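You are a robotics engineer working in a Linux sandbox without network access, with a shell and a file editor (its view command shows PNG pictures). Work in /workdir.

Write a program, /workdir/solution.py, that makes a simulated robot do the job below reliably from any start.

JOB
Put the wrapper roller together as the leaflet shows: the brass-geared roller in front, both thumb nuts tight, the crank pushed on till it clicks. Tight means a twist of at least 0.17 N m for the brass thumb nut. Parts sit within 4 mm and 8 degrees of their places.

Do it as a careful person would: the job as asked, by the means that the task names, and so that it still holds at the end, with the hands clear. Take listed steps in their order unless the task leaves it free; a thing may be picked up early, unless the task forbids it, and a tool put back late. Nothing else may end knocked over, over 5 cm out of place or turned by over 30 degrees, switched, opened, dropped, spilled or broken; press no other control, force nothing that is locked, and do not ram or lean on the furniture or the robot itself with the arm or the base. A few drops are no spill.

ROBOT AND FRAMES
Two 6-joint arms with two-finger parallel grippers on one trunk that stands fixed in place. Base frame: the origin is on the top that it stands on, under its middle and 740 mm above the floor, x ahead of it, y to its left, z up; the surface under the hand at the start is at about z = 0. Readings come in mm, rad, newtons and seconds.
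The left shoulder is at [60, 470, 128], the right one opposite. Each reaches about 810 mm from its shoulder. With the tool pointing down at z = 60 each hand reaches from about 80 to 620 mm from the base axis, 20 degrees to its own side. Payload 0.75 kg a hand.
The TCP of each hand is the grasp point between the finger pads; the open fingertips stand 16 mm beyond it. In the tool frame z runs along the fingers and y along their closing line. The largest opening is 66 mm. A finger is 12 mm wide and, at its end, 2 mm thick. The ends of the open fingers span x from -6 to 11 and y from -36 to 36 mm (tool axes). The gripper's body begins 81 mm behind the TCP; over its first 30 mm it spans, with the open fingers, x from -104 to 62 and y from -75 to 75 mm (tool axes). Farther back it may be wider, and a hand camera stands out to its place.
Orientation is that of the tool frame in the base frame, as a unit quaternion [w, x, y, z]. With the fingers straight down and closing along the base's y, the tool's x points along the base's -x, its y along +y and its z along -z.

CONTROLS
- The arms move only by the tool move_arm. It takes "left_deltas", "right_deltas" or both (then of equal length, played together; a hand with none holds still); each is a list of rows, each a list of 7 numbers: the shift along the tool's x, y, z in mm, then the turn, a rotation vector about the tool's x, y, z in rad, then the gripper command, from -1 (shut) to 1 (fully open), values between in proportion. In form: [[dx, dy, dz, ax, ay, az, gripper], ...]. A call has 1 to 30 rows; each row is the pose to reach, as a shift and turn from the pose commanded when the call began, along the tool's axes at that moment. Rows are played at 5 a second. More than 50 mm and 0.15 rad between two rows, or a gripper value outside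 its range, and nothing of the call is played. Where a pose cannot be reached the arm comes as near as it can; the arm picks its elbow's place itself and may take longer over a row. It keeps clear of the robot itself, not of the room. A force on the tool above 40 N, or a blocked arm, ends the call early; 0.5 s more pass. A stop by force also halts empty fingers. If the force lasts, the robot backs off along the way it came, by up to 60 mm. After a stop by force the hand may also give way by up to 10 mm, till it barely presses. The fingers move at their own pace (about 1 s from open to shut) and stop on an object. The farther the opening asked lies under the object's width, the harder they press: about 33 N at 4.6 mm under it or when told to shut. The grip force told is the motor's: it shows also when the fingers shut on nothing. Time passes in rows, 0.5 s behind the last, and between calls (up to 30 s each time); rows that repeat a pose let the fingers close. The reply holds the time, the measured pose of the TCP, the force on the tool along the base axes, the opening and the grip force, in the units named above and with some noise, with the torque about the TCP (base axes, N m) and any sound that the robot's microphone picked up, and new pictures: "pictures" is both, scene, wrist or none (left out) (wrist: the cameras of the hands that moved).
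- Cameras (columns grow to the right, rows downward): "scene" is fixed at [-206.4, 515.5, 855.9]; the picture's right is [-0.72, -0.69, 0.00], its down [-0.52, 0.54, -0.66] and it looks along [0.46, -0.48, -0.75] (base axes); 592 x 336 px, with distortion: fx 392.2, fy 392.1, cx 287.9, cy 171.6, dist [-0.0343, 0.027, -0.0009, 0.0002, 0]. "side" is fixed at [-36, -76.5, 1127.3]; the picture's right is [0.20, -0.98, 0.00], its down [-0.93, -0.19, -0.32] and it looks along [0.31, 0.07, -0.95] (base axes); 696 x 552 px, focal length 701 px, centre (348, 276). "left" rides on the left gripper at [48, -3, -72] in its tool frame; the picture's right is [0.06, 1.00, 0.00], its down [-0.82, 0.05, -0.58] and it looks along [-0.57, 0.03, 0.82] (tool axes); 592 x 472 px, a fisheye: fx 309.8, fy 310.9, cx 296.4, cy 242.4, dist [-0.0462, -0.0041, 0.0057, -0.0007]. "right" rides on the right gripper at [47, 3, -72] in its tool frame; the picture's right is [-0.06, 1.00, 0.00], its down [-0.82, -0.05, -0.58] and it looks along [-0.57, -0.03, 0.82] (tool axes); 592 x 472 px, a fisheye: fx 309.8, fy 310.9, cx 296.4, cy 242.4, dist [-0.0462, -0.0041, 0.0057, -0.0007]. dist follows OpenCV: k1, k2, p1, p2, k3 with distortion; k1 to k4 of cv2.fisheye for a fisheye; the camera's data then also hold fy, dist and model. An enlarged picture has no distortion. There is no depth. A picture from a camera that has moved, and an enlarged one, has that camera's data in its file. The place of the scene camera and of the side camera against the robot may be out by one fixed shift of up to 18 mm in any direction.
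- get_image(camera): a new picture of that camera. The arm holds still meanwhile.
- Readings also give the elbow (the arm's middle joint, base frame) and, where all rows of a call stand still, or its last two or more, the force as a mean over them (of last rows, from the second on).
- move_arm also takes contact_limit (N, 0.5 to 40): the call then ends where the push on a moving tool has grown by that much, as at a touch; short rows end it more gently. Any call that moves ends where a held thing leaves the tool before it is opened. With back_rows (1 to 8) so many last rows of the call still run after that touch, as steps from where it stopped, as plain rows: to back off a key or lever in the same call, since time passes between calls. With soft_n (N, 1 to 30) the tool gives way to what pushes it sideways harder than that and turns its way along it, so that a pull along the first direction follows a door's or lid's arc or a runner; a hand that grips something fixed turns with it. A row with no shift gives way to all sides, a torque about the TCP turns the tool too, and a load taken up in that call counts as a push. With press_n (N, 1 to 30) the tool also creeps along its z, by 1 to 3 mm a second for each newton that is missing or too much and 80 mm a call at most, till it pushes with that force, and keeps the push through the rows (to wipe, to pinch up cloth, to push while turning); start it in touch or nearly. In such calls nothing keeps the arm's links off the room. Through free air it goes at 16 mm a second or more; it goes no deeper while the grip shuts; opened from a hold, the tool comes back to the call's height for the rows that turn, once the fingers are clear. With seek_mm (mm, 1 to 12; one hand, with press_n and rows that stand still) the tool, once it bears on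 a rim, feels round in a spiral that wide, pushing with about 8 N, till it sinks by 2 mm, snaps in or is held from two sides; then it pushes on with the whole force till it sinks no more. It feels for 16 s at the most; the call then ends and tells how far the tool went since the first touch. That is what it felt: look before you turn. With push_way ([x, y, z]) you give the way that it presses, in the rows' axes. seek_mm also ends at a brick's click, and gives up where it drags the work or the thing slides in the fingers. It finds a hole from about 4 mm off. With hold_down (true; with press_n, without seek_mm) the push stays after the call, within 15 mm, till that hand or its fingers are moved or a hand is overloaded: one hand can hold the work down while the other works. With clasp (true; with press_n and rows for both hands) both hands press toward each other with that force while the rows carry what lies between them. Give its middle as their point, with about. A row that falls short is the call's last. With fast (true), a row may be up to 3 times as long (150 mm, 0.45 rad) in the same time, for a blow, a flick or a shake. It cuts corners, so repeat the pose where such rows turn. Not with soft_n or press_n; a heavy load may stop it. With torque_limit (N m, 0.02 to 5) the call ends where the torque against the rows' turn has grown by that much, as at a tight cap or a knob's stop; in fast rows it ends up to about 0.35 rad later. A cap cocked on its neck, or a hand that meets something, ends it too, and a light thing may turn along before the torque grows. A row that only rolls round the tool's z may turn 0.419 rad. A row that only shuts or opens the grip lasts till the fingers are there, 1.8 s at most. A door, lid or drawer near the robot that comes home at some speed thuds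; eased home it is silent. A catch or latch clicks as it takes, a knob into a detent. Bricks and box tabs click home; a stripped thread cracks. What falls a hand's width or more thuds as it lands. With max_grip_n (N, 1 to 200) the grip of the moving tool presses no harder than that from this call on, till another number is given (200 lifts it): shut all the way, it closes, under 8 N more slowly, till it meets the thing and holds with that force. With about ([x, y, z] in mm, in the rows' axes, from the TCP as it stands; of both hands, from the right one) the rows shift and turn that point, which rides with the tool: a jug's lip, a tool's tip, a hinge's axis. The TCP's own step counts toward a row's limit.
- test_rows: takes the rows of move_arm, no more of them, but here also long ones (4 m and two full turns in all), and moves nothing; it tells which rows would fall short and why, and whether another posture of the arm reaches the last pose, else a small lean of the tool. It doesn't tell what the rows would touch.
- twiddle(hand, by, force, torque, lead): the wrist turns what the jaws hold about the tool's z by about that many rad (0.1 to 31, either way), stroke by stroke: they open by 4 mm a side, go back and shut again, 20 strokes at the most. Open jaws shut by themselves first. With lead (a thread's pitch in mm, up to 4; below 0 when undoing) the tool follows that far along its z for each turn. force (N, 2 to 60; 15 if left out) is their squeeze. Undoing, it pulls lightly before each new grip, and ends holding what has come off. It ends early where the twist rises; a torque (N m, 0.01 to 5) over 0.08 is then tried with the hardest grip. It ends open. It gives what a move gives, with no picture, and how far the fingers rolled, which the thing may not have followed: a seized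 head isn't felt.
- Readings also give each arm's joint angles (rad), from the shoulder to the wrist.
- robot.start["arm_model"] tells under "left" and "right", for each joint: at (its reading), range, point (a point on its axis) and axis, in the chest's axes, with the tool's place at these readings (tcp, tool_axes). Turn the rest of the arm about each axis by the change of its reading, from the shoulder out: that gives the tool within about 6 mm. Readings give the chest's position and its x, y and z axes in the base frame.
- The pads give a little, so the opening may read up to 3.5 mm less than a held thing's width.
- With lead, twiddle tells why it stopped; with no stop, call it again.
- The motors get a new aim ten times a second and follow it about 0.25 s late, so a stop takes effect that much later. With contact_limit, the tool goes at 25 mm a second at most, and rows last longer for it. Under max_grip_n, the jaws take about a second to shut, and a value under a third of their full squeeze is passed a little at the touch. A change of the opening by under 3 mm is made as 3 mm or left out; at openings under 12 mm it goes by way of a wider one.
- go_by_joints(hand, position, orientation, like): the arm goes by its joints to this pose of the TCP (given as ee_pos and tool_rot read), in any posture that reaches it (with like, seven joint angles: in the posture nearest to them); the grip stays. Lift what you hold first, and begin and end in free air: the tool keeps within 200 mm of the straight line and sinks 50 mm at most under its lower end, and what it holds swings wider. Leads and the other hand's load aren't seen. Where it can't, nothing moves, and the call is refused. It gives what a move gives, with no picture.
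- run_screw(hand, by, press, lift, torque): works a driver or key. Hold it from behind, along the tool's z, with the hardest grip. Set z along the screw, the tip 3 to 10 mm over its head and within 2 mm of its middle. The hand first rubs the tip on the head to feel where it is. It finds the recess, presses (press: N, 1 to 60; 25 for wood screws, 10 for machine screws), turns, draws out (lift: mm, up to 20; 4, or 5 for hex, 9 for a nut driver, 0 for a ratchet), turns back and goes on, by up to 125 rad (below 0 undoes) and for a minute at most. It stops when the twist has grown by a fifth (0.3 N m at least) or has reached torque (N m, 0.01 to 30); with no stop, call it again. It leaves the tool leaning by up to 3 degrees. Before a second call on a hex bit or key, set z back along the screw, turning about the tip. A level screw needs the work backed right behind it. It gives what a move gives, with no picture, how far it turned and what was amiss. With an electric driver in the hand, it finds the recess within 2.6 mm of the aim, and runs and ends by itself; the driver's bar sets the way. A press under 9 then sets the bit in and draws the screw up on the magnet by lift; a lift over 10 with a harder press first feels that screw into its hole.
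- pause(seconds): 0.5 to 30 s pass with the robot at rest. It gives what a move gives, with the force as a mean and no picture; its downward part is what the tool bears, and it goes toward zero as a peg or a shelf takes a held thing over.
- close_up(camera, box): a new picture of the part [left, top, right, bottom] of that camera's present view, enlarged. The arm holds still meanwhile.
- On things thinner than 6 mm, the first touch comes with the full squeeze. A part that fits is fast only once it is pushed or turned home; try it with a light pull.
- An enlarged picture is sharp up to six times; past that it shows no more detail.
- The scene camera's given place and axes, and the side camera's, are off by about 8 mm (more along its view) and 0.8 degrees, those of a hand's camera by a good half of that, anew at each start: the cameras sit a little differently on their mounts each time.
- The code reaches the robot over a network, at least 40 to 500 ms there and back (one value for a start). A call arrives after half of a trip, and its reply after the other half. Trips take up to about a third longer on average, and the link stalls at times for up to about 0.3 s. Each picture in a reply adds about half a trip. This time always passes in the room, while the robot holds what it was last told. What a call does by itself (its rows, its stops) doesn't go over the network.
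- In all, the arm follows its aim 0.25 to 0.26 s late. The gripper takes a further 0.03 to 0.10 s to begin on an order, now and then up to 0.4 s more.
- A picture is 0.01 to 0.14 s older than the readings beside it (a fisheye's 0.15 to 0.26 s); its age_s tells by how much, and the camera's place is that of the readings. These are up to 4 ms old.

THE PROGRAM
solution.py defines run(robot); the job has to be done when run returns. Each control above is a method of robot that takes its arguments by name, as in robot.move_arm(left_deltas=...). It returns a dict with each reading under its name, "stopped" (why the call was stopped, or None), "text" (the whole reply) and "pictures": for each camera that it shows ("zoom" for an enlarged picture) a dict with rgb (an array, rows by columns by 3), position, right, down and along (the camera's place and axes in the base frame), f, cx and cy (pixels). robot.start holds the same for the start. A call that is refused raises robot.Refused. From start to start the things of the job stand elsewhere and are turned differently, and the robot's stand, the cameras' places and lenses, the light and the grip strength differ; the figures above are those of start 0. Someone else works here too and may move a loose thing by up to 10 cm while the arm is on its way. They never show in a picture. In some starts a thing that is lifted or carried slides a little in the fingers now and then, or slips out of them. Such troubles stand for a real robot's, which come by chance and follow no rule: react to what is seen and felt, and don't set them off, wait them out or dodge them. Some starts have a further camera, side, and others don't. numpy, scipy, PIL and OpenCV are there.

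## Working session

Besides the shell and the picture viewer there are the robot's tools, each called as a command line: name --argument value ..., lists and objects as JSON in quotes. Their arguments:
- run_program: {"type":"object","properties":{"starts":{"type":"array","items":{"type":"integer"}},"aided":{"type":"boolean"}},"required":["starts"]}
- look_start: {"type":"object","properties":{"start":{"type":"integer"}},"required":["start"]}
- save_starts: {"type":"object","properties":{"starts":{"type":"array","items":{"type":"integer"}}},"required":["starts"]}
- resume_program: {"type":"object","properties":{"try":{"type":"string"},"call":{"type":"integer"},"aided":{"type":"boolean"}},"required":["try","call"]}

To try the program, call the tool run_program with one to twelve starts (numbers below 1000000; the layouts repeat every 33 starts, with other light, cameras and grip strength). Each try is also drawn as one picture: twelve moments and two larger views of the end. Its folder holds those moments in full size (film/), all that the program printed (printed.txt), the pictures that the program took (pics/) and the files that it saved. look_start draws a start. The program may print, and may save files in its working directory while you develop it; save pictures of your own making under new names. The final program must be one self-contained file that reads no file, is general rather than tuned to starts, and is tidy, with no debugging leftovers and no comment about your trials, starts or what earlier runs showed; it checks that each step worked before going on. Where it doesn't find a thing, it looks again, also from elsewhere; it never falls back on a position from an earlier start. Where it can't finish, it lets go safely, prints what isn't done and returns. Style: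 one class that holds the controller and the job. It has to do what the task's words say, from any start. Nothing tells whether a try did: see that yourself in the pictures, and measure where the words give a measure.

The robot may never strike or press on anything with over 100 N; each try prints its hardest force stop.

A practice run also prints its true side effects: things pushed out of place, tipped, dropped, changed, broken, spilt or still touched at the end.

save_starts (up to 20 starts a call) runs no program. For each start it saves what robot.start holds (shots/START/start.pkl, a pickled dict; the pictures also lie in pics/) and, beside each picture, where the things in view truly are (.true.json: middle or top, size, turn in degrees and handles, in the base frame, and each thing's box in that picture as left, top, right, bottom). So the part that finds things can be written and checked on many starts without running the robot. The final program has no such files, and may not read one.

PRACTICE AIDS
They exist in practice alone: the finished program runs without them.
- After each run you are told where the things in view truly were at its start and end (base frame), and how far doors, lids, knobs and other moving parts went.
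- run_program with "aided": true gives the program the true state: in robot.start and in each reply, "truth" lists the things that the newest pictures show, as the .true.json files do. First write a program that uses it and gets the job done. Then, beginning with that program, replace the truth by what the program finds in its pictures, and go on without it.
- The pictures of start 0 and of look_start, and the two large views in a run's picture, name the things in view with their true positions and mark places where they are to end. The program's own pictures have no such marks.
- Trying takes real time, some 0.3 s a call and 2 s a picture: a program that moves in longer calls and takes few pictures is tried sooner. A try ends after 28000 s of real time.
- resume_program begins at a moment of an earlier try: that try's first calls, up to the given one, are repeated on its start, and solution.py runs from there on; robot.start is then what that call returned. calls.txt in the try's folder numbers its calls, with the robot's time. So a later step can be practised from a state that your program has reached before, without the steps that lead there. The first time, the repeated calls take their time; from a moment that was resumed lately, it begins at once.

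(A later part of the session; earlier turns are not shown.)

```bash
cd /workdir && cat src/d_arm.py src/e_control.py
```

```text
# ---------------------------------------------------------------- the arms

HANDS = ('left', 'right')
SIGN = {'left': -1, 'right': 1}
SHOULDER = {'left': np.array([60, 470, 128.0]), 'right': np.array([60, -470, 128.0])}
UPPER_ARM, CRANK_ANGLE, FOREARM, WRIST = 305.9, 0.196, 300.0, 199.7
JOINT_LOW = np.array([-2.8, -1.7, 0.45, -2.5, 0.3, -2.95])
JOINT_HIGH = np.array([2.8, 1.15, 3.0, 2.5, 2.1, 2.95])


def forward(hand, q):
    """The tool's pose at these joint angles, and a point on each joint's axis and its direction."""
    s = SIGN[hand]
    swing = turn(Z * s * q[0])
    fore = swing @ turn(Y * (q[1] + q[2]))
    rolled = fore @ turn(Z * s * q[3])
    axes = rolled @ turn(Y * q[4]) @ turn(Z * s * q[5])
    elbow = SHOULDER[hand] + swing @ turn(Y * (q[1] + CRANK_ANGLE)) @ Z * UPPER_ARM
    wrist = elbow + fore[:, 2] * FOREARM
    points = np.array([SHOULDER[hand], SHOULDER[hand], elbow, wrist, wrist, wrist])
    lines = np.array([s * Z, swing[:, 1], swing[:, 1], s * fore[:, 2], rolled[:, 1], s * axes[:, 2]])
    return pose(wrist + axes[:, 2] * WRIST, axes), points, lines


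def joints_for(hand, tool):
    """Joint angles for a tool pose, elbow up and wrist unflipped; None unless they are well inside their limits."""
    s = SIGN[hand]
    x, y, z = tool[:3, 3] - tool[:3, 2] * WRIST - SHOULDER[hand]
    cosine = (x * x + y * y + z * z - UPPER_ARM ** 2 - FOREARM ** 2) / (2 * UPPER_ARM * FOREARM)
    if abs(cosine) >= 1:
        return None
    heading, bend = np.arctan2(y, x), np.arccos(cosine)
    lean = np.arctan2(np.hypot(x, y), z) - np.arctan2(FOREARM * np.sin(bend), UPPER_ARM + FOREARM * cosine)
    rest = (turn(Z * heading) @ turn(Y * (lean + bend))).T @ tool[:3, :3]
    q = np.array([s * heading, lean - CRANK_ANGLE, bend + CRANK_ANGLE, s * np.arctan2(rest[1, 2], rest[0, 2]),
                  np.arccos(np.clip(rest[2, 2], -1, 1)), s * np.arctan2(rest[2, 1], -rest[2, 0])])
    return q if np.all((q > JOINT_LOW) & (q < JOINT_HIGH)) else None


def jacobian(hand, q):
    """Twist of the tool, in its own axes, for a turn of each joint."""
    tool, points, lines = forward(hand, q)
    return np.c_[np.cross(lines, tool[:3, 3] - points) @ tool[:3, :3], lines @ tool[:3, :3]].T


def pointing(heading, lean=0.0, roll=0.0):
    """Tool axes: fingers down, leaning by lean towards heading, the camera behind them unless rolled (degrees)."""
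    return turn(Z * heading * DEG) @ turn(Y * (180 - lean) * DEG) @ turn(Z * roll * DEG)




def along_z(start, way):
    way = unit(way)
    side = unit(np.cross(way, (0.6, 0.8, 0.0123)))
    return pose(start, np.c_[side, np.cross(way, side), way])


UPPER_LINK = shape([barrel(2, [(40, 50), (UPPER_ARM + 35, 50)], sides=8)], pitch=12)
FORE_LINK = shape([barrel(2, [(-30, 36), (FOREARM, 36)], sides=8)], pitch=12)
ARM_FOOT = shape([barrel(2, [(0, 112), (22, 112)], sides=8), barrel(2, [(22, 80), (175, 80)], sides=8)], pitch=12)
POLE = shape([barrel(2, [(0, 62), (25, 62)], sides=8), box((-30, 30), (-30, 30), (25, 900))], pitch=12)
FIXTURES = [(POLE, pose())] + [(ARM_FOOT, pose(SHOULDER[hand] * (1, 1, 0))) for hand in HANDS]


def link_bodies(hand, q):
    shoulder, _, elbow, wrist = forward(hand, q)[1][:4]
    return [(UPPER_LINK, along_z(shoulder, elbow - shoulder)), (FORE_LINK, along_z(elbow, wrist - elbow))]


# How the true tool pose differs from the readings: offsets of the six joints, of the tool, of the arm's foot,
# and a rest that holds only near the present posture.
JOINTS, TOOL, FOOT, LOCAL = (slice(k, k + 6) for k in range(0, 24, 6))
LOCAL_DOUBT = spread(0.6, 0.18)
FIRST_DOUBT = block_diag(np.diag((np.array([1.2, 1, 1.2, 3.5, 1.8, 3]) * DEG) ** 2), spread(0.6, 0.25),
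                         spread((12, 12, 3), (0.5, 0.5, 2)), LOCAL_DOUBT)

# Per joint, in rad: half the band in which friction holds it, how far it sags, and the run-up that takes up the band.
SLACK = np.array([4.5, 14, 6, 5, 5, 5]) / 1000
FIRST_SAG = np.array([0, -18, -8, 0, 0, 0]) / 1000
SAG_LIMITS = np.array([[-10, -50, -45, -14, -25, -14], [10, 5, 15, 14, 15, 14]]) / 1000
RUN_UP = np.array([5, 8, 10, 8, 10, 8]) / 1000
STIFFNESS = np.array([92, 260, 215, 73, 128, 9]) * 1000  # N mm for a radian


def foot_shift(arm):
    return pose(SHOULDER[arm.hand]) @ step(arm.error[FOOT]) @ pose(-SHOULDER[arm.hand])


def true_tool(arm, q):
    """Where the tool is thought to be when the joints read q."""
    return foot_shift(arm) @ forward(arm.hand, q + arm.error[JOINTS])[0] @ step(arm.error[TOOL] + arm.error[LOCAL])


def readings_for(arm, tool):
    """What the joints read when the tool truly is at this pose; None out of reach."""
    q = joints_for(arm.hand, inverse(foot_shift(arm)) @ tool @ inverse(step(arm.error[TOOL] + arm.error[LOCAL])))
    return None if q is None else q - arm.error[JOINTS]


def error_slopes(arm, q):
    """Twist of the true tool, in its own axes, for each of the arm's errors."""
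    foot = adjoint(inverse(true_tool(arm, q)) @ pose(SHOULDER[arm.hand]))
    return np.hstack([jacobian(arm.hand, q + arm.error[JOINTS]), np.eye(6), foot, np.eye(6)])


# ---------------------------------------------------------------- the controller and the job

FRAME_DOUBT, FRAME_CREEP = spread((1.5, 1.5, 0.1), (0.04, 0.04, 0.6)), spread((0.15, 0.15, 0.01), (0.01, 0.01, 0.05))
SURVEY = [((370, 120), -55), ((210, 110), -80), ((470, 330), -20), ((240, 330), -45)]
TABLE, MIDDLE = ((20, -600), (680, 600)), ((200, -250), (600, 250))
SPOTS = [(x, y) for x in (-135, -165, -105, -240) for y in (0, 50, -50, 100, -100)]
BACK, LIFT, PATIENCE = 30.0, 30.0, 8
SEAT_DOUBT = spread((1.5, 1.5, 0.5), (0.4, 0.4, 1))
FEELING = np.array([(0, 0), (1.3, 0), (0, 1.3), (-1.3, 0), (0, -1.3)])
WOUND_BACK, STROKE, SNUG, PROOFS = 2.75, 5.2, 0.13, (0.26, 0.24, 0.22, 0.2)
HANGING = [pose((0, -out, 1), turn(X * droop * DEG)) for out, droop in ((8, 8), (13, 16), (0, 0))]
HOLD_DOUBT = spread((3, 1, 3), (1.2, 6, 1.5))
SLIDES = [np.zeros(6)] + [s * np.array(slide) for slide in ((0, 0, 0, 0, 0.2, 0), (0, 0, 7, 0, 0, 0), (7, 0, 0, 0, 0, 0),
                                                            (0, 0, 0, 0.2, 0, 0), (0, 0, 0, 0, 0.45, 0)) for s in BOTH]


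def strain(q):
    """A cost for postures that are stretched out or near a joint's limit."""
    return 12 * max(0, 0.9 - q[2]) ** 2 + 3 * np.maximum(0, 0.15 - np.minimum(q - JOINT_LOW, JOINT_HIGH - q)).sum()


def flat(place):
    """The nearest pose that is level on the table."""
    return pose(place[:3, 3] * (1, 1, 0), turn(Z * np.arctan2(place[1, 0], place[0, 0])))


def apart(one, other, lever=40.0):
    """How far two poses differ, in mm; a turn counts by what it moves at the end of lever."""
    twist = twist_of(inverse(one) @ other)
    return np.hypot(np.linalg.norm(twist[:3]), lever * np.linalg.norm(twist[3:]))


def aimed(axes, target, distance):
    """The tool pose with these axes at which the camera has a point well in view, so far away."""
    return pose(target - axes @ (distance * unit((-0.36, 0, 0.93)) + (48, 0, -72)), axes)


def seated(sort, seat, place):
    """Whether a part at this place is well within what counts as that seat."""
    miss = inverse(seat) @ place
    angle = np.linalg.norm(turn_of(miss[:3, :3])) if sort.spin is None else np.arccos(min(1, sort.spin @ miss[:3, :3] @ sort.spin))
    return np.linalg.norm(apply(miss, sort.form.centre) - sort.form.centre) < 3.4 and angle < 6 * DEG


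def between(one, other, share):
    return one @ step(twist_of(inverse(one) @ other) * share)


class WrapperRollerJob:
    """Puts the wrapper roller together. A step that goes wrong raises RuntimeError and is tried anew."""

    def __init__(self, robot):
        self.robot, self.things, self.clicked = robot, [], False
        self.board = self.frame = self.last_place = None
        self.arms = [SimpleNamespace(hand=hand, error=np.zeros(24), doubt=FIRST_DOUBT.copy(), sag=FIRST_SAG,
                                     q=None, opening=WIDEST, held=None, hold=None, mount=None, way_out=[]) for hand in HANDS]
        self.note(robot.start)

    # ------------------------------------------------------------ readings

    def note(self, reply):
        """Takes over the readings of a reply; what is known of an arm's local error fades as it moves."""
        self.reply = reply
        self.clicked |= any(sound in str(reply.get('heard')) for sound in ('snap', 'click'))
        for arm in self.arms:
            w, x, y, z = reply[arm.hand + '_tool_rot']
            arm.read = pose(reply[arm.hand + '_ee_pos'], Rotation.from_quat([x, y, z, w]).as_matrix())
            arm.joints, arm.gap = list(reply[arm.hand + '_joint angles']), reply[arm.hand + '_finger_gap']
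            q = np.delete(arm.joints, 2)
            slope, miss = jacobian(arm.hand, q)[:3], twist_of(inverse(forward(arm.hand, q)[0]) @ arm.read)[:3]
            q = q + np.linalg.solve(slope.T @ slope + 3e4 * np.eye(6), slope.T @ miss)
            if arm.q is not None:
                self.fade(arm, np.linalg.norm(q - arm.q))
            arm.q = q
        return reply

    @staticmethod
    def fade(arm, amount):
        keep = np.ones(24)
        keep[LOCAL] = np.exp(-amount)
        arm.error, arm.doubt = arm.error * keep, arm.doubt * np.outer(keep, keep)
        arm.doubt[LOCAL, LOCAL] += (1 - np.exp(-2 * amount)) * LOCAL_DOUBT

    @staticmethod
    def tool(arm):
        return true_tool(arm, arm.q)

    def other(self, arm):
        return self.arms[arm is self.arms[0]]

    # ------------------------------------------------------------ moving

    def synchronise(self, arm):
        """Makes the arm's command known by sending it to where it is; only in free air."""
        x, y, z, w = Rotation.from_matrix(arm.read[:3, :3]).as_quat()
        self.halted(arm)
        try:
            self.note(self.robot.go_by_joints(hand=arm.hand, position=arm.aim[:3, 3].tolist(),
                                              orientation=[float(v) for v in (w, x, y, z)], like=arm.joints))
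        except self.robot.Refused:
            pass

    @staticmethod
    def halted(arm):
        """After a stop the command is where the arm stands."""
        arm.aim, arm.command, arm.goal, arm.ways = arm.read, arm.q, arm.q, np.zeros(6)

    def play(self, arm, commands, pace=1.0, **options):
        """Sends the arm's command through these joint angles; False if the move was stopped."""
        poses, last = [], arm.command
        for q in commands:
            count = int(np.abs(q - last).max() / (0.12 * pace)) + 1
            while True:
                rows = [forward(arm.hand, last + (q - last) * k / count)[0] for k in range(count + 1)]
                steps = np.array([twist_of(inverse(a) @ b) for a, b in zip(rows, rows[1:])]).reshape(-1, 2, 3)
                if np.all(np.linalg.norm(steps, axis=2) < np.array([40, 0.125]) * pace):
                    break
                count += 1
            poses += rows[1:]
            last = q
        while poses:
            rows, poses = poses[:22], poses[22:]
            deltas = [[*twist_of(inverse(arm.aim) @ row).tolist(), float(2 * arm.opening / WIDEST - 1)] for row in rows]
            reply = self.note(self.robot.move_arm(**{arm.hand + '_deltas': deltas}, pictures='none', **options))
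            if reply['stopped']:
                self.log('stopped', arm.hand, reply['stopped'])  # DEV
                self.halted(arm)
                return False
            arm.aim = rows[-1]
        arm.command = last
        return True

    def follow(self, arm, path, pace=1.0, learn=0.0):
        """Takes the joint readings through path; each command leads its joint by its sag and its slack in friction."""
        commands = []
        for goal in path:
            before, arm.ways = arm.ways, np.sign(goal - arm.goal) * (np.abs(goal - arm.goal) > 0.001)
            if np.any(arm.ways * before < np.abs(arm.ways)):
                commands.append(arm.goal + arm.sag + (0.2 * before + 0.8 * arm.ways) * SLACK)
            commands.append(goal + arm.sag + arm.ways * SLACK)
            arm.goal = goal
        if not self.play(arm, commands, pace):
            raise RuntimeError(f'the {arm.hand} arm was stopped: {self.reply["stopped"]}')
        self.trace(arm, learn)  # DEV
        arm.sag = np.clip(arm.sag + learn * (arm.goal - arm.q), *SAG_LIMITS)

    def reach(self, arm, tool):
        q = readings_for(arm, tool)
        if q is None:
            raise RuntimeError(f'a pose is out of reach of the {arm.hand} arm')
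        return q

    def line(self, arm, tool, pace=0.6, learn=0.0):
        """A straight move of the true tool."""
        start = true_tool(arm, arm.goal)
        count = int(apart(start, tool, 100) / 20) + 1
        self.follow(arm, [self.reach(arm, between(start, tool, (k + 1) / count)) for k in range(count)], pace, learn)

    def settle(self, arm, tool, way, within=0.8, points=((0, 0, 0),), tries=7):
        """Comes to a pose with every joint turning as it will on the way on, till points of the tool are so near
        their lines along that way. Tells how far off they stay."""
        q = self.reach(arm, tool)
        onward = np.linalg.solve(jacobian(arm.hand, q + arm.error[JOINTS]), np.r_[way @ tool[:3, :3], 0, 0, 0])
        ways = np.where(onward > -0.0001, 1, -1)
        for attempt in range(tries):
            self.follow(arm, [q - ways * RUN_UP, q], learn=0.8 if attempt == 0 else 0.5)
            miss = apply(self.tool(arm), points) - apply(tool, points)
            off = np.linalg.norm(miss - 0.65 * np.outer(miss @ way, way), axis=1).max()
            if off <= within:
                break
        return off

    def relax(self, arm):
        """Takes the strain off an arm: its command goes to the middle of the band in which friction holds it."""
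        arm.goal, arm.ways = arm.q, np.zeros(6)
        self.play(arm, [arm.q + arm.sag])

    def push(self, arm, tool, way, most):
        """Pushes along a line through a pose, harder and harder up to most newtons, till there is a click or the hand
        strays. Tells how far short of the pose it ends."""
        for force in range(6, most + 1, 3):
            miss = self.tool(arm)[:3, 3] - tool[:3, 3]
            if self.clicked or miss @ way > 7 or np.linalg.norm(np.cross(miss, way)) > 4.5:
                break
            q = self.reach(arm, moved(tool, way * (miss @ way)))
            torques = jacobian(arm.hand, q)[:3].T @ (force * way @ tool[:3, :3])
            if not self.play(arm, [q + arm.sag + arm.ways * SLACK + torques / STIFFNESS], 0.3):
                break
            self.log('    push', force, self.tool(arm)[:3, 3] - tool[:3, 3], self.reply[arm.hand + '_ft_force'], self.clicked)  # DEV
        short = (tool[:3, 3] - self.tool(arm)[:3, 3]) @ way
        self.relax(arm)
        return short

    def roll(self, arm, angle, stride=0.4, **options):
        """Turns the hand about its own axis; True if the torque against it stopped the turn."""
        count = int(abs(angle) / stride) + 1
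        rows = [[0, 0, 0, 0, 0, angle * (k + 1) / count, float(2 * arm.opening / WIDEST - 1)] for k in range(count)]
        stopped = self.note(self.robot.move_arm(**{arm.hand + '_deltas': rows}, pictures='none', **options))['stopped']
        self.log('    roll', angle, apply(inverse(self.frame.pose), self.tool(arm)[:3, 3]), arm.q[5], arm.gap, -np.dot(self.reply[arm.hand + '_ft_torque'], arm.read[:3, 2]), (stopped or '')[:60])  # DEV
        if stopped:
            self.halted(arm)
            self.relax(arm)
        else:
            change = np.eye(6)[5] * SIGN[arm.hand] * angle
            arm.aim, arm.command, arm.goal = arm.aim @ pose(axes=turn(Z * angle)), arm.command + change, arm.goal + change
        return 'torque' in (stopped or '')

    def set_fingers(self, arm, opening):
        arm.opening = float(np.clip(opening, 0, WIDEST))
        self.play(arm, [arm.command])

    # ------------------------------------------------------------ keeping clear

    def bodies(self, arm, tool, gap=None, held=True):
        """The hand at a pose, with what it holds."""
        carried = [(arm.held.form, tool @ arm.hold)] if held and arm.held else []
        return hand_bodies(tool, max(arm.gap, arm.opening) if gap is None else gap) + carried

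    def obstacles(self, without=()):
        known = list(FIXTURES)
        if self.frame:
            known += [(FRAME, self.frame.pose), (STUDS, self.frame.pose)]
            known += [(form, self.board.pose) for form in (BOARD, HOLDERS, LEAFLET)]
        skip = [id(thing) for thing in (*without, *(arm.held for arm in self.arms))]
        return known + [(thing.form, thing.pose) for thing in self.things if id(thing) not in skip]

    def room_for(self, arm, q, obstacles):
        """The least gap between an arm at these readings and its surroundings."""
        bodies = self.bodies(arm, true_tool(arm, q))
        own_foot = FIXTURES[1 + HANDS.index(arm.hand)]
        links = link_bodies(arm.hand, q + arm.error[JOINTS])
        return min(clearance(bodies, obstacles), min(lowest(*body) for body in bodies),
                   clearance(links, [body for body in obstacles if body is not own_foot]))

    def raised(self, arm, q, height):
        """Readings with the tool so much higher, and nearer to the shoulder where the reach asks for it."""
        tool = true_tool(arm, q)
        inward = unit((SHOULDER[arm.hand] - tool[:3, 3]) * (1, 1, 0))
        options = (readings_for(arm, moved(tool, Z * height + inward * shift)) for shift in (0, 25, 50, 90, 140))
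        return next((option for option in options if option is not None), q)

    def travel(self, arm, goal, margin=12.0):
        """Goes to these readings by the joints, over whatever is in the way."""
        partner = self.other(arm)
        obstacles = self.obstacles() + self.bodies(partner, self.tool(partner)) + link_bodies(partner.hand, partner.q)
        ends = self.room_for(arm, arm.q, obstacles), self.room_for(arm, goal, obstacles)
        best, best_path = -np.inf, None
        heights = sorted(itertools.product((0, 40, 90, 160, 240), repeat=2), key=lambda pair: (max(pair), sum(pair)))
        for first, second, by_home in [(*pair, home) for home in (False, True) for pair in heights]:
            path = [self.raised(arm, arm.q, first)] * bool(first) + [self.home(arm)] * by_home
            path += [self.raised(arm, goal, second)] * bool(second) + [goal]
            samples = np.vstack([np.linspace(a, b, int(np.abs(b - a).max() / 0.035) + 2)[1:]
                                 for a, b in zip([arm.q] + path, path)])
            worst = np.inf
            for k in np.argsort(np.arange(len(samples)) * 0.618034 % 1):
                needed = min(margin, ends[0] - 1 + 2 * k, ends[1] - 1 + 2 * (len(samples) - 1 - k))
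                worst = min(worst, self.room_for(arm, samples[k], obstacles) - needed)
                if worst < min(best, 0):
                    break
            if worst > best:
                best, best_path = worst, path
            if best >= 0:
                break
        if best < 4 - margin:
            raise RuntimeError(f'no free way for the {arm.hand} arm')
        self.follow(arm, best_path, 0.7 if arm.held else 1.0, learn=0.5)

    @staticmethod
    def home(arm):
        return joints_for(arm.hand, pose((290, -SIGN[arm.hand] * 450, 270), pointing(0)))

    def park(self, arm):
        if np.abs(arm.q - self.home(arm)).max() > 0.1:
            self.travel(arm, self.home(arm))

    # ------------------------------------------------------------ looking

    def look(self, *arms):
        """Pictures from these hands, taken once the arms have come to rest."""
        self.note(self.robot.pause(seconds=0.5))
        for arm in arms:
            picture, partner = self.robot.get_image(camera=arm.hand)['pictures'][arm.hand], self.other(arm)
            if arm.mount is None:
                arm.mount = inverse(arm.read) @ camera_in(picture)
            carrier = SimpleNamespace(pose=self.tool(arm), arm=arm, q=arm.q, gap=arm.gap)
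            blinds = hand_bodies(self.tool(partner), partner.gap) + link_bodies(partner.hand, partner.q)
            blinds = [(form, inverse(carrier.pose) @ place) for form, place in blinds]
            arm.view = make_view(picture, carrier, arm.mount, hand_bodies(pose(), arm.gap)[:4] + [(RAIL, pose())] + blinds)
            self.keep(arm.view)  # DEV
        return [arm.view for arm in arms]

    def calibrate_camera(self, arm, views):
        """Finds where the camera truly sits on the hand, from the fingers in its pictures."""
        camera, fingers, copies = SimpleNamespace(pose=arm.mount), [], []
        for view in views:
            places = {side: finger_place(side, view.carrier.gap) for side in BOTH}
            shows = [SimpleNamespace(form=FINGER_ENDS[side], pose=places[side]) for side in BOTH]
            roots = [(FINGER_ROOTS[side], inverse(arm.mount) @ places[side]) for side in BOTH]
            copies.append(SimpleNamespace(**{**vars(view), 'carrier': camera, 'mount': pose(), 'blinds': roots, 'shows': shows}))
            fingers += shows
        fit(copies, fingers, [belief(camera, arm.mount, spread((2.3, 2.3, 5), 0.4))], reaches=(40, 25, 12, 6, 3), spacing=4)
        self.log('mount', arm.hand, twist_of(inverse(arm.mount) @ camera.pose), [f.support for f in fingers])  # DEV
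        if np.mean([finger.support for finger in fingers]) < 0.5:
            return False
        arm.mount = camera.pose
        for view in views:
            view.mount = arm.mount
        return True

    @staticmethod
    def carrier_belief(view):
        arm, q = view.carrier.arm, view.carrier.q
        slopes = error_slopes(arm, q)
        return belief(view.carrier, true_tool(arm, q), slopes @ arm.doubt @ slopes.T)

    def study(self, views, things=(), beliefs=(), reaches=(12, 5, 3), learn=True):
        """Fits pictures to the frame, the board and these things, and corrects the arms' errors by them."""
        before, known = self.frame.pose, [self.carrier_belief(view) for view in views]
        screens = [thing for thing in self.things if not any(thing is one for one in things)]
        screens.append(SimpleNamespace(form=STUDS, pose=self.frame.pose))
        standing = belief(self.frame, before, self.frame.covariance + FRAME_CREEP)
        fit(views, [self.frame, self.board, *things], [*known, standing, *beliefs], reaches, screens)
        self.snap(views, things, [prior.mean for prior in known])  # DEV
        self.frame.pose = flat(self.frame.pose) if self.frame.support > 0.5 else before
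        if learn and (self.frame.support > 0.5 or self.frame.count < 40):
            for prior in known:
                carrier, arm = prior.holder, prior.holder.arm
                gain = arm.doubt @ error_slopes(arm, carrier.q).T @ prior.weight
                arm.error = arm.error + gain @ twist_of(inverse(prior.mean) @ carrier.pose)
                arm.doubt = arm.doubt + gain @ (carrier.covariance - np.linalg.inv(prior.weight)) @ gain.T
        for thing in self.things:
            if thing.seat is not None:
                thing.pose = self.frame.pose @ thing.seat

    def find_frame(self, view):
        """Where a picture shows the frame, and where the hand then is as seen from the frame; None if it doesn't show."""
        known, found = self.carrier_belief(view), []
        for _, place in matches(search_area([view], None, *MIDDLE), STAND)[:4]:
            frame, view.carrier.pose = SimpleNamespace(form=FRAME, pose=place), known.mean
            fit([view], [frame], [known, belief(frame, place, spread((15, 15, 0.1), (0.04, 0.04, 6)))], (20, 10, 5, 3))
            found.append((frame.support, flat(frame.pose), inverse(frame.pose) @ view.carrier.pose))
            self.log('  frame', frame.support, frame.count, frame.pose)  # DEV
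        best = max(found, key=lambda one: one[0], default=(0,))
        return best[1:] if best[0] > 0.7 else None

    def set_gauge(self, views, sightings):
        """Fixes the frame and the board in the robot's axes, from one picture of each hand."""
        place = flat(between(sightings[0][0], sightings[1][0], 0.5))
        self.frame = SimpleNamespace(form=FRAME, pose=place)
        self.board = SimpleNamespace(form=BOARD, pose=place)
        for view, (_, hand) in zip(views, sightings):
            view.carrier.pose = place @ hand
        beliefs = [belief(self.frame, place, FRAME_DOUBT), belief(self.board, place, spread((5, 5, 0.1), (0.04, 0.04, 1)))]
        fit(views, [self.frame, self.board], beliefs + [self.carrier_belief(view) for view in views])
        self.frame.pose, self.board.pose = flat(self.frame.pose), flat(self.board.pose)
        self.study(views, reaches=(3,))

    def centre_gauge(self):
        """Shifts all that is known so that the shoulders, as the pictures have placed them, are where they belong."""
        left, right = (apply(foot_shift(arm), SHOULDER[arm.hand]) for arm in self.arms)
        middle = flat(pose((left + right) / 2, np.c_[np.cross(unit(left - right), Z), unit(left - right), Z]))
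        shift = pose(SHOULDER['left'] * X) @ inverse(middle)
        self.frame.pose, self.board.pose = shift @ self.frame.pose, shift @ self.board.pose
        for arm in self.arms:
            arm.error[FOOT] = twist_of(pose(-SHOULDER[arm.hand]) @ shift @ foot_shift(arm) @ pose(SHOULDER[arm.hand]))

    def fixed_screens(self):
        return [self.frame, SimpleNamespace(form=LEAFLET, pose=self.board.pose)]

    def search(self, area, sort, count):
        """Up to count parts of a sort that the area's pictures show and that aren't known yet."""
        found, screens = [], [self.frame, *self.things]
        occupied = [(thing.sort.bulk, thing.pose) for thing in self.things] + [(STAND.bulk, self.frame.pose), *FIXTURES]
        free = (match for match in matches(area, sort) if not overlaps(sort.bulk, match[1], occupied))
        for (score, place), twin in itertools.product(itertools.islice(free, 3 + 2 * count), sort.twins):
            thing = SimpleNamespace(sort=sort, form=sort.form, pose=place @ twin, seat=None, tight=False)
            views = sorted(area.views, key=lambda view: -len(visible_edges(view, thing, screens, 4).index))[:4]
            for reaches in ((8, 5), (5, 3)):
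                self.refit(views, thing, *resting(sort, thing.pose, self.board), reaches=reaches, spacing=3)
            edges = (0.7 * thing.support + 0.3 * thing.detail) * thing.count / (thing.count + 8)
            thing.merit = edges * np.sqrt(score * tint_share(views, thing, screens))
            self.log('  candidate', sort.name, score, thing.support, thing.detail, thing.count, thing.merit, thing.pose)  # DEV
            found.append(thing)
        taken = []
        for thing in sorted(found, key=lambda one: -one.merit):
            if thing.merit > 0.36 and not overlaps(sort.bulk, thing.pose, occupied):
                taken.append(thing)
                occupied.append((sort.bulk, thing.pose))
        return taken[:count]

    def viewpoint(self, arm, target, heading, distance=340.0):
        """Readings at which the camera looks steeply down at a point on the table; None out of reach."""
        for lean, turned in itertools.product((-15, 0, 12), (0, 40, -40)):
            q = readings_for(arm, aimed(pointing(heading + turned, lean), (*target[:2], 0), distance))
            if q is not None:
                return q
        return None

    def overlook(self, arm, target, heading):
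        """A picture of the table round a point; None if that is out of reach."""
        q = self.viewpoint(arm, target, heading)
        if q is None:
            return None
        self.park(self.other(arm))
        arm.opening = WIDEST
        self.travel(arm, q)
        return self.look(arm)[0]

    def survey(self, turned=0):
        """Pictures of the whole table from both hands, those of the middle first."""
        views = {arm.hand: [self.overlook(arm, (x, -SIGN[arm.hand] * y), -SIGN[arm.hand] * (heading + turned))
                            for (x, y), heading in SURVEY] for arm in self.arms}
        return [view for pair in zip(*views.values()) for view in pair if view]

    def get_bearings(self):
        """Places the cameras on the hands, and the frame and the board among the arms."""
        views = self.survey()
        for arm in self.arms:
            if not self.calibrate_camera(arm, [view for view in views if view.carrier.arm is arm]):
                raise RuntimeError(f'the {arm.hand} camera does not show its fingers')
        sightings = [self.find_frame(view) for view in views[:2]]
        if None in sightings:
            raise RuntimeError('the frame was not found')
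        self.set_gauge(views[:2], sightings)
        for view in views[2:]:
            view.carrier.pose = self.carrier_belief(view).mean
            self.study([view], reaches=(25, 12, 5, 3))
        self.centre_gauge()
        for view in views:
            view.carrier.pose = self.carrier_belief(view).mean
            self.study([view], reaches=(5, 3), learn=False)
        self.take_stock(views, TABLE)

    def take_stock(self, views, bounds):
        """Searches the pictures for all parts that aren't known."""
        area = search_area(views, self.board, *bounds, self.fixed_screens())
        for sort in SEARCH_ORDER:
            missing = len(sort.seats) - sum(thing.sort is sort for thing in self.things)
            self.things += self.search(area, sort, missing) if missing else []
```

```bash
cd /workdir && cat src/f_plan.py; cat tools/harness.py
```

```text
    # ------------------------------------------------------------ choosing a hand, a hold and a way

    def access(self, arm, hold, place, route, obstacles, play):
        """The cost of having a part in this hold at place, coming or going by route, and the opening to use there.

        play lists by how much the fingers might open, the best first."""
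        tool = place @ hold.tool
        stops = [tool @ pose(-Z * BACK * share) for share in (0, 0.4, 1)] + [moved(tool, shift) for shift in route]
        postures = [readings_for(arm, stop) for stop in stops]
        if any(q is None for q in postures):
            return np.inf, None
        cost = max(strain(q) for q in postures)
        own_foot = FIXTURES[1 + HANDS.index(arm.hand)]
        if clearance(link_bodies(arm.hand, postures[0]), [body for body in obstacles if body is not own_foot]) < 10:
            return np.inf, None
        best = np.inf, None
        for rank, extra in enumerate(play):
            opening, room = min(hold.width + extra, WIDEST), 5.0
            for k, stop in enumerate(stops):
                bodies = hand_bodies(stop, opening if k < 3 else hold.width)
                room = min(clearance(bodies, obstacles, room), *(lowest(*body) for body in bodies))
                if room < -2:
                    break
            else:
                cramped = (5 - room) ** 2 / 12 + 5 * max(0, 0.4 - room)
                best = min(best, (cost + 0.4 * rank + cramped, opening), key=lambda one: one[0])
                if room > 3:
                    break
        return best

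    def seat_targets(self, sort):
        """The free seats of a sort, in every way round that the part can sit there."""
        taken = [thing.seat[:3, 3] for thing in self.things if thing.seat is not None]
        route = sort.route @ self.frame.pose[:3, :3].T
        return [SimpleNamespace(seat=seat @ flip, place=self.frame.pose @ seat @ flip @ sort.poise, route=route,
                                drop=sort.drop, cost=rank / 2 + sort.swing * np.linalg.norm(turn_of(flip[:3, :3])),
                                leads_on=lambda: True)
                for rank, seat in enumerate(sort.seats) for flip in sort.turns
                if all(np.linalg.norm(seat[:3, 3] - other) > 12 for other in taken)]

    def delivery(self, arm, hold, targets, obstacles, limit=np.inf):
        """The cheapest way to leave a part held so at one of the targets; None if none is cheaper than limit."""
        best = None
        for target in targets:
            way = -unit(target.route[-1])
            for drop in range(0, target.drop + 1, 3):
                if target.cost + drop / 12 >= limit:
                    break
                cost, opening = self.access(arm, hold, moved(target.place, -way * drop), target.route + way * drop,
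                                            obstacles, (14, 8, 5))
                if cost + target.cost + drop / 12 < limit and target.leads_on():
                    limit = cost + target.cost + drop / 12
                    best = SimpleNamespace(target=target, drop=drop, opening=opening, cost=limit)
        return best

    def spot_targets(self, thing, obstacles):
        """Free places before the frame, or beside where it lay, from which a hand could take a part on to a seat."""
        def can_take(place, options):
            return any(self.access(arm, hold, place, [LIFT * Z], obstacles, (24, 16))[0] < 3 for _, arm, hold in options)

        sort, seats = thing.sort, self.seat_targets(thing.sort)
        onward = [(arm, hold, self.delivery(arm, hold, seats, obstacles)) for arm in self.arms for hold in sort.holds]
        onward = [(arm, hold, hold.cost + leave.cost) for arm, hold, leave in onward if leave]
        others = [body for body in obstacles if body[0] is not BOARD]
        targets = []
        places = [self.board.pose @ pose((x, y, 0), turn(Z * yaw * DEG)) @ rest
                  for (x, y), rest, yaw in itertools.product(SPOTS, sort.rests, range(0, 360, 30))]
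        places += [resting(sort, moved(thing.origin, 35 * way), self.board)[0][0] for way in (X, -X, Y, -Y)]
        for place in places:
            under = ground(self.board, apply(place, sort.form.corners))
            place = moved(place, Z * (under.max() - lowest(sort.form, place)))
            room = clearance([(sort.bulk, place)], others, 30)
            if under.min() < under.max() or room < 10:
                continue
            options = []
            for arm, hold, cost in onward:
                tool = place @ hold.tool
                q = readings_for(arm, tool @ pose(-Z * BACK)) if tool[2, 2] < -0.5 else None
                options += [] if q is None else [(cost + strain(q), arm, hold)]
            if options:
                options.sort(key=lambda option: option[0])
                leads_on = functools.cache(functools.partial(can_take, place, options[:3]))
                targets.append(SimpleNamespace(seat=None, place=place, route=np.array([20 * Z]), drop=0,
                                               cost=options[0][0] + (30 - room) / 10, leads_on=leads_on))
        return sorted(targets, key=lambda target: target.cost)

    def choose(self, thing, targets, obstacles):
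        """The best hand and hold for taking a part to one of the targets; None if there is none."""
        best, limit = None, np.inf
        for hold, arm in itertools.product(sorted(thing.sort.holds, key=lambda one: one.cost), self.arms):
            if hold.cost >= limit:
                break
            cost, opening = self.access(arm, hold, thing.pose, [LIFT * Z], obstacles, (24, 16, 10))
            leave = self.delivery(arm, hold, targets, obstacles, limit - hold.cost - cost) if opening else None
            if leave:
                limit = hold.cost + cost + leave.cost
                best = SimpleNamespace(arm=arm, hold=hold, opening=opening, leave=leave, cost=limit)
        return best

    def plan(self, thing, choose, may_mount=True):
        """What choose makes of a part's seats, or, if that is too awkward, of the places from which it can go on."""
        obstacles = self.obstacles([thing])
        direct = choose(self.seat_targets(thing.sort), obstacles) if may_mount else None
        if direct and direct.cost < 10:
            return direct
        options = [option for option in (direct, choose(self.spot_targets(thing, obstacles), obstacles)) if option]
        return min(options, key=lambda option: option.cost - 2 * (option is direct), default=None)
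"""dev harness: logs, checkpoints"""
import sys,time,pickle,traceback
sys.path.insert(0,'/workdir/tools')
import lib
from lib import *
def fmt(a):
    if isinstance(a,(float,np.floating)): return '%.2f'%a
    if isinstance(a,np.ndarray) and a.shape==(6,): return '['+' '.join('%.1f'%x for x in a*[1,1,1,57.3,57.3,57.3])+']'
    if isinstance(a,np.ndarray) and a.shape==(4,4): return fmt(twist_of(a))
    if isinstance(a,(list,tuple,np.ndarray)): return '['+' '.join(fmt(x) for x in a)+']'
    return str(a)
class Spy:
    def __init__(s,robot): s.r=robot; s.n=0; s.pics=0; s.truth=robot.start.get('truth'); s.start=robot.start; s.Refused=robot.Refused; s.time=0; s.last=None
    def __getattr__(s,name):
        f=getattr(s.r,name)
        def call(**kw):
            s.n+=1; r=f(**kw); s.time=r.get('time_s',s.time); s.last=r
            if r.get('pictures'): s.pics+=1
            odd=[l for l in r.get('text','').split('\n') if l.split(':')[0] not in s.start and not any(w in l for w in ('stops so far','mean force','joints allow','stopped in row'))]
            keys=[(k,r[k]) for k in r if k not in s.start and not any(w in k for w in ('stops so far','mean force','joints allow','stopped in row'))]
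            if (odd or keys) and name!='get_image': print('%4d %4.0f'%(s.n,s.time),'ODD',name,odd,keys,file=s.out)
            if r.get('truth'): s.truth=r['truth']
            return r
        return call
class Dev(WrapperRollerJob):
    def __init__(s,robot):
        s.out=open('log.txt','w',buffering=1); s.traces=[]; s.snaps=[]; s.t0=time.time()
        spy=Spy(robot); spy.out=s.out; super().__init__(spy)
    def log(s,*a): print('%4d %4.0f'%(s.robot.n,s.robot.time),*map(fmt,a),file=s.out)
    def trace(s,arm,learn): s.traces.append(dict(n=s.robot.n,hand=arm.hand,goal=arm.goal,q=arm.q,cmd=arm.command,learn=learn,sag=arm.sag,ways=arm.ways,held=arm.held.sort.name if arm.held else None,force=s.reply[arm.hand+'_ft_force']))
    def keep(s,v):
        v.n=s.robot.n; cv2.imwrite('look%04d.png'%v.n,v.rgb[...,::-1])
    def snap(s,views,things,expected):
        th=[s.frame,s.board,*things]
        s.log('  study',' '.join('%s%d %s'%(v.carrier.arm.hand[0],v.n,fmt(twist_of(inverse(e)@v.carrier.pose))) for v,e in zip(views,expected)),' '.join('%s:%.2f/%d'%(t.sort.name[:5] if hasattr(t,'sort') else 'fb'[t is s.board],getattr(t,'support',0),getattr(t,'count',0)) for t in th))
        for view,e in zip(views,expected):
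            p=s.other(view.carrier.arm)
            s.snaps.append(dict(n=view.n,view={k:v for k,v in vars(view).items() if k not in('rgb','soft','blinds','carrier','shows')},carrier=view.carrier.pose,q=view.carrier.q,gap=view.carrier.gap,hand=view.carrier.arm.hand,expected=e,partner=(p.hand,p.q,s.tool(p),p.gap),
            things=[(t.sort.name if hasattr(t,'sort') else 'board',t.pose) for t in th],screens=[(t.sort.name,t.pose) for t in s.things if not any(t is o for o in things)]))
    def true(s,name):
        """true place of things of that name, in the true frame's axes"""
        T=s.robot.truth or []; fr=[t for t in T if 'frame' in t['name']]
        if not fr: return None
        R=turn(Z*(fr[0]['yaw']+90)*DEG); o=np.array(fr[0]['centre'])-R@(0,14,77)
        return ' '.join('T%s yaw %d tilt %d'%(np.round(R.T@(np.array(t['centre'])-o)).astype(int).tolist(),t['yaw'],t['tilt']) for t in T if name.split()[0] in t['name'].split())+' frame %s %d'%(fr[0]['centre'][:2],fr[0]['yaw'])
    def mark(s,name):
        s.log('MARK',name)
        def th(t): return dict(sort=t.sort.name,pose=t.pose,seat=t.seat,**{k:v for k,v in vars(t).items() if k in('tight','done','tries','origin')})
        idx=lambda t:None if t is None else [k for k,o in enumerate(s.things) if o is t][0]
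        st=dict(things=[th(t) for t in s.things],frame=s.frame.pose,fcov=s.frame.covariance,board=s.board.pose,arms=[{**vars(a),'held':idx(a.held),'view':NS(**{**vars(a.view),'soft':None,'blinds':(),'carrier':None})} for a in s.arms],n=s.robot.n,time=s.robot.time,name=name,clicked=s.clicked)
        pickle.dump(st,open('mark_%04d.pkl'%s.robot.n,'wb'))
    def resume(s):
        """restores the state saved at the moment robot.start is from"""
        st0=s.robot.start
        if st0['time_s']<1: return False
        for f in sorted(glob.glob('/workdir/runs/*/mark_*.pkl'))[::-1]:
            st=pickle.load(open(f,'rb'))
            if abs(st['time']-st0['time_s'])<0.6 and all(np.abs(a['read'][:3,3]-st0[a['hand']+'_ee_pos']).max()<1.5 for a in st['arms']): break
        else: raise Exception('no mark for %s'%st0['time_s'])
        K={k.name:k for k in LEAFLET_ORDER}
        s.things=[NS(**{'tight':False,'origin':t['pose'],**t,'sort':K[t['sort']],'form':K[t['sort']].form}) for t in st['things']]
        s.frame=NS(form=FRAME,pose=st['frame'],covariance=st['fcov'],support=0,count=0); s.board=NS(form=BOARD,pose=st['board'],support=0,count=0)
        s.arms=[NS(**{**a,'held':None if a['held'] is None else s.things[a['held']]}) for a in st['arms']]
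        s.clicked=st.get('clicked',False); s.robot.n=st['n']; s.robot.time=st['time']; s.note(st0); s.log('resumed',f,st['name']); return True
    def go(s):
        try:
            if not s.resume(): s.run()
            else:
                try:
                    for sort in LEAFLET_ORDER: s.mount(sort)
                except RuntimeError as e: print('Stopped:',e)
                s.withdraw(); print([sort.name for sort in LEAFLET_ORDER if not s.done(sort)])
        except Exception: s.log(traceback.format_exc()[-1500:]); print(traceback.format_exc()[-300:])
        finally: s.save()
    def save(s):
        pickle.dump(dict(traces=s.traces,snaps=s.snaps),open('dev.pkl','wb'))
        print('calls',s.robot.n,'pics',s.robot.pics,'real %.0f cpu %.0f'%(time.time()-s.t0,time.process_time()))
```

```bash
cd /workdir && sed -n 1,235p src/g_handle.py
```

```text
    # ------------------------------------------------------------ watching a part

    def refit(self, views, thing, starts, doubt, good=0.8, reaches=(24, 12, 5, 3), spacing=5):
        """Fits a part alone from one start after another, till so good a share of its outline is found.

        Keeps the first result unless another is clearly better."""
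        screens, tried = [self.frame] + [other for other in self.things if other is not thing], []
        for start in starts:
            thing.pose = start
            fit(views, [thing], [belief(thing, start, doubt)], reaches, screens, spacing)
            tried.append((thing.support + 0.07 * (not tried), thing.support, thing.detail, thing.count, thing.pose))
            if thing.support > good:
                break
        _, thing.support, thing.detail, thing.count, thing.pose = max(tried, key=lambda one: one[0])

    def inspect(self, thing, arms):
        """Looks at a part that isn't in a hand; False if it isn't about where it was thought to be."""
        views, before = self.look(*arms), thing.pose
        self.study(views, learn=False)
        lying = lowest(thing.form, before) < BOARD_TOP + 4
        means, doubt = resting(thing.sort, before, self.board) if lying else ([before], spread(3, 4))
        self.refit(views, thing, [moved(mean, 6 * way) for way in (0 * X, X, -X, Y, -Y) for mean in means], doubt)
        if lying:
            self.refit(views, thing, *resting(thing.sort, thing.pose, self.board), reaches=(5, 3))
        self.study(views, [thing], [belief(thing, thing.pose, doubt)], (5, 3))
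        if thing.support < 0.5:
            thing.pose = before
        return thing.support >= 0.5

    def check_hold(self, arm, watched=False):
        """Looks how the part sits in the fingers and where the hand is, with the other hand too if that watches."""
        views = self.look(arm, self.other(arm)) if watched else self.look(arm)
        hand, thing, to_part = views[0].carrier, arm.held, adjoint(inverse(arm.hold))
        self.check_grip(arm)
        doubt = to_part @ HOLD_DOUBT @ to_part.T
        thing.pose = hand.pose @ arm.hold
        self.study(views, learn=False)
        self.refit(views, thing, [hand.pose @ step(slide) @ arm.hold for slide in SLIDES], doubt)
        self.study(views, [thing], [belief(thing, arm.hold, doubt, hand)], (5, 3))
        self.log('  hold', twist_of(inverse(hand.pose) @ thing.pose @ inverse(arm.hold)), arm.gap, 'at', inverse(self.frame.pose) @ thing.pose @ pose(thing.form.centre), self.true(thing.sort.name) if watched else '')  # DEV
        if thing.support > 0.4:
            arm.hold = inverse(hand.pose) @ thing.pose

    def post_lookout(self, arm, tools):
        """Sends the other hand to where it best sees the held part at the last of these poses; False if there is no place."""
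        partner, form, place = self.other(arm), arm.held.form, tools[-1] @ arm.hold
        busy = [body for tool in tools for body in self.bodies(arm, tool, WIDEST) + link_bodies(arm.hand, self.reach(arm, tool))]
        screens = [SimpleNamespace(form=one, pose=there) for one, there in self.obstacles() + hand_bodies(tools[-1], arm.gap)]
        part, centre = SimpleNamespace(form=form, pose=place), apply(place, form.centre)
        x, y, _ = centre - SHOULDER[partner.hand]
        scale, options = np.repeat((1, form.radius), 3), []
        partner.opening = WIDEST
        for turned, lean, roll, distance in itertools.product((0, 25, -25, 50, -50), (25, 45, 65), (0, 140, -140), (260, 320, 380)):
            tool = aimed(pointing(np.arctan2(y, x) / DEG + turned, lean, roll), centre, distance)
            q = readings_for(partner, tool)
            if q is None or self.room_for(partner, q, self.obstacles()) < 19:
                continue
            if clearance(hand_bodies(tool, WIDEST) + link_bodies(partner.hand, q), busy, 45) < 45:
                continue
            view = SimpleNamespace(**{**vars(partner.view), 'carrier': SimpleNamespace(pose=tool),
                                      'blinds': hand_bodies(pose(), WIDEST)[:4]})
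            edges = visible_edges(view, part, screens, 5)
            slopes = edge_slopes(edges, part)[edges.free] / scale
            doubt = np.trace(np.linalg.inv(slopes.T @ slopes + np.eye(6)))
            options.append((doubt + (strain(q) + abs(roll) / 300) / 10, q))
        if options:
            self.log('  lookout', len(options), min(o[0] for o in options))  # DEV
            self.travel(partner, min(options, key=lambda option: option[0])[1])
        return bool(options)

    def forget(self, thing):
        """Strikes a part off what is known; the search for it begins where it last was."""
        self.things = [other for other in self.things if other is not thing]
        self.last_place = apply(thing.pose, thing.form.centre)

    def locate(self, sort):
        """A part of a sort that is still to be mounted; looks for one near by and then all over if none is known."""
        for attempt in range(4):
            loose = [thing for thing in self.things if thing.sort is sort and thing.seat is None]
            if loose:
                return max(loose, key=lambda thing: thing.pose[2, 3] > 60)
            if attempt == 0 and self.last_place is not None:
                middle, arm = self.last_place[:2], self.arms[int(self.last_place[1] < 0)]
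                x, y = middle - SHOULDER[arm.hand][:2]
                views = [self.overlook(arm, middle, np.arctan2(y, x) / DEG + turned) for turned in (-35, 35)]
                bounds = middle - 190, middle + 190
            elif attempt < 3:
                views, bounds = self.survey(25 * attempt - 25), TABLE
            self.last_place, views = None, [view for view in views if view]
            for view in views:
                self.study([view], reaches=(20, 10, 5, 3))
            if views and attempt < 3:
                self.take_stock(views, bounds)
        raise RuntimeError(f'no {sort.name} was found')

    # ------------------------------------------------------------ handling a part

    def hover(self, arm, tool, thing):
        """The farthest of some poses behind a tool pose that is in reach and clear."""
        obstacles = self.obstacles([thing])
        for back in (55, 42):
            q = readings_for(arm, tool @ pose(-Z * back))
            if q is not None and self.room_for(arm, q, obstacles) > 8:
                return tool @ pose(-Z * back)
        return tool @ pose(-Z * BACK)

    def take(self, thing):
        """Picks a part up, unless a close look shows it so far off that it needs a new plan."""
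        thing.origin = thing.pose
        plan = self.plan(thing, functools.partial(self.choose, thing))
        if plan is None:
            self.forget(thing)
            raise RuntimeError(f'no hand can take the {thing.sort.name}')
        arm, hold = plan.arm, plan.hold
        self.log('PLAN', thing.sort.name, thing.pose, plan.arm.hand, plan.cost, 'open', plan.opening, 'to', plan.leave.target.place, plan.leave.drop, plan.leave.opening)  # DEV
        self.park(self.other(arm))
        arm.opening = plan.opening
        self.travel(arm, self.reach(arm, self.hover(arm, thing.pose @ hold.tool, thing)))
        if not self.inspect(thing, [arm]):
            self.forget(thing)
            raise RuntimeError(f'the {thing.sort.name} is not where it was')
        self.log('  seen', twist_of(inverse(thing.origin) @ thing.pose))  # DEV
        if apart(thing.origin, thing.pose) > 7:
            return
        tool = thing.pose @ hold.tool
        self.settle(arm, tool @ pose(-Z * 24), tool[:3, 2], 1.3)
        if self.advance(arm, tool, np.inf, 13, 6) > 4:
            self.forget(thing)
            raise RuntimeError(f'the fingers did not get round the {thing.sort.name}')
        self.log('  at grasp', twist_of(inverse(tool) @ self.tool(arm)))  # DEV
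        self.set_fingers(arm, 0)
        self.log('  shut', twist_of(inverse(tool) @ self.tool(arm)), arm.gap)  # DEV
        if abs(arm.gap - hold.width + 1) > 5 or arm.gap < 0.7:
            self.set_fingers(arm, plan.opening)
            self.forget(thing)
            raise RuntimeError(f'the fingers did not shut on the {thing.sort.name}')
        reached = inverse(tool) @ self.tool(arm)
        arm.held, arm.width, arm.tries, self.clicked = thing, hold.width, 0, False
        arm.hold = inverse(hold.tool @ step(twist_of(reached) * (1, 0, 1, 0, 1, 0)))
        self.line(arm, moved(tool, LIFT * Z), 0.3, learn=0.7)
        self.check_grip(arm)

    @staticmethod
    def check_grip(arm):
        if arm.held and arm.gap < 0.7:
            raise RuntimeError(f'the {arm.held.sort.name} has left the fingers')

    def tool_for(self, arm, target, offset):
        """The tool's pose with the part that it holds at an offset from a target."""
        place = target.place if target.seat is None else self.frame.pose @ target.seat @ arm.held.sort.poise
        return moved(place, offset) @ inverse(arm.hold)

    def align(self, arm, target, offset, way, watched):
        """Brings the held part to an offset from a target, by sight."""
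        form = arm.held.form
        for _ in range(3):
            self.check_hold(arm, watched)
            tool, points = self.tool_for(arm, target, offset), apply(arm.hold, 0.7 * box(*zip(form.low, form.high)))
            far = apart(self.tool(arm), tool)
            off = self.settle(arm, tool, way, 2.0 if target.seat is None else arm.held.sort.slack, points)
            self.log('  align', far, off)  # DEV
            if far < 4:
                break
        if off > 4:
            raise RuntimeError(f'the {arm.held.sort.name} could not be brought in line')

    def advance(self, arm, tool, enough, stride=5.0, lag=7.5):
        """Goes on in short steps, keeping what the hand holds on its line, till it is at a pose or stays behind by lag.

        Where it is held up more than enough mm short of there, it feels about sideways. Tells how far short it ends."""
        start, point = true_tool(arm, arm.goal), apply(arm.hold, arm.held.form.centre) if arm.held else np.zeros(3)
        length, way = np.linalg.norm(tool[:3, 3] - start[:3, 3]), unit(tool[:3, 3] - start[:3, 3])
        sideways, feeling = along_z(tool[:3, 3], way)[:3, :2], list(FEELING)
        gone, trim, aside = 0.0, np.zeros(2), np.zeros(2)
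        while True:
            short = (tool[:3, 3] - self.tool(arm)[:3, 3]) @ way
            held_up = short - (length - gone) > lag
            if short < 1 or held_up and (short < enough or not feeling):
                return short
            miss = (apply(self.tool(arm), point) - apply(between(start, tool, min(gone / length, 1)), point)) @ sideways - aside
            if np.linalg.norm(miss) > 5.5:
                raise RuntimeError(f'the {arm.hand} hand was pushed aside')
            trim = np.clip(trim - 0.5 * miss * (np.linalg.norm(miss) > 0.4), -3, 3)
            if held_up:
                aside = feeling.pop(0)
            else:
                gone += np.clip(short - 0.5, 1.5, stride)
            shift = way * max(gone - length, 0) + sideways @ (trim + aside)
            self.line(arm, moved(between(start, tool, min(gone / length, 1)), shift))
            self.check_grip(arm)
            self.log('    step', length - gone, self.tool(arm)[:3, 3] - true_tool(arm, arm.goal)[:3, 3] + sideways @ (trim + aside), sideways @ trim, self.reply[arm.hand + '_ft_force'])  # DEV

    def release(self, arm, opening):
        """Opens the fingers and draws them off the part."""
        thing, tool = arm.held, self.tool(arm)
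        if apart(true_tool(arm, arm.goal), tool) > 2.5:
            self.relax(arm)
        thing.pose, arm.held = tool @ arm.hold, None
        self.set_fingers(arm, opening)
        self.line(arm, self.hover(arm, tool, thing), 0.3)

    def deliver(self, arm):
        """Takes the held part to its target, lets go of it there and looks how it lies."""
        thing, hold = arm.held, SimpleNamespace(tool=inverse(arm.hold), width=arm.width)
        leave = self.plan(thing, functools.partial(self.delivery, arm, hold), arm.tries < 4)
        if leave is None:
            raise RuntimeError(f'there is no place for the {thing.sort.name}')
        target, way = leave.target, -unit(leave.target.route[-1])
        self.log('DELIVER', thing.sort.name, arm.hand, leave.cost, 'to', target.place, leave.drop, leave.opening)  # DEV
        arm.tries += 1
        tools = [self.tool_for(arm, target, offset) for offset in target.route]
        if apart(self.tool(arm), tools[0]) > 15:
            self.park(self.other(arm))
        self.travel(arm, self.reach(arm, tools[0]))
        end = self.tool_for(arm, target, -way * leave.drop)
        watched = self.post_lookout(arm, [end, end @ pose(-Z * 55), *tools])
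        arm.way_out = list(tools[:1])
        for k, offset in enumerate(target.route):
            if k and self.advance(arm, self.tool_for(arm, target, offset), 4, 8) > 4:
                raise RuntimeError(f'the {thing.sort.name} was held up on its way')
            self.align(arm, target, offset, way, watched)
            arm.way_out.insert(0, self.tool(arm))
        enough = np.inf if target.seat is None else max(4, target.drop - leave.drop)
        short = self.advance(arm, self.tool_for(arm, target, -way * (leave.drop or -1)), enough)
        if thing.sort is CRANK and target.seat is not None and short < 10:
            short = self.push(arm, self.tool_for(arm, target, 0 * way), way, 12)
        self.log('  short', short, self.true(thing.sort.name))  # DEV
        if short > enough:
            raise RuntimeError(f'the {thing.sort.name} did not go in')
        arm.way_out = []
        self.frame.covariance = self.frame.covariance + FRAME_DOUBT * (target.seat is not None)
        self.release(arm, leave.opening)
        self.set_fingers(arm, WIDEST)
        if target.seat is None:
```

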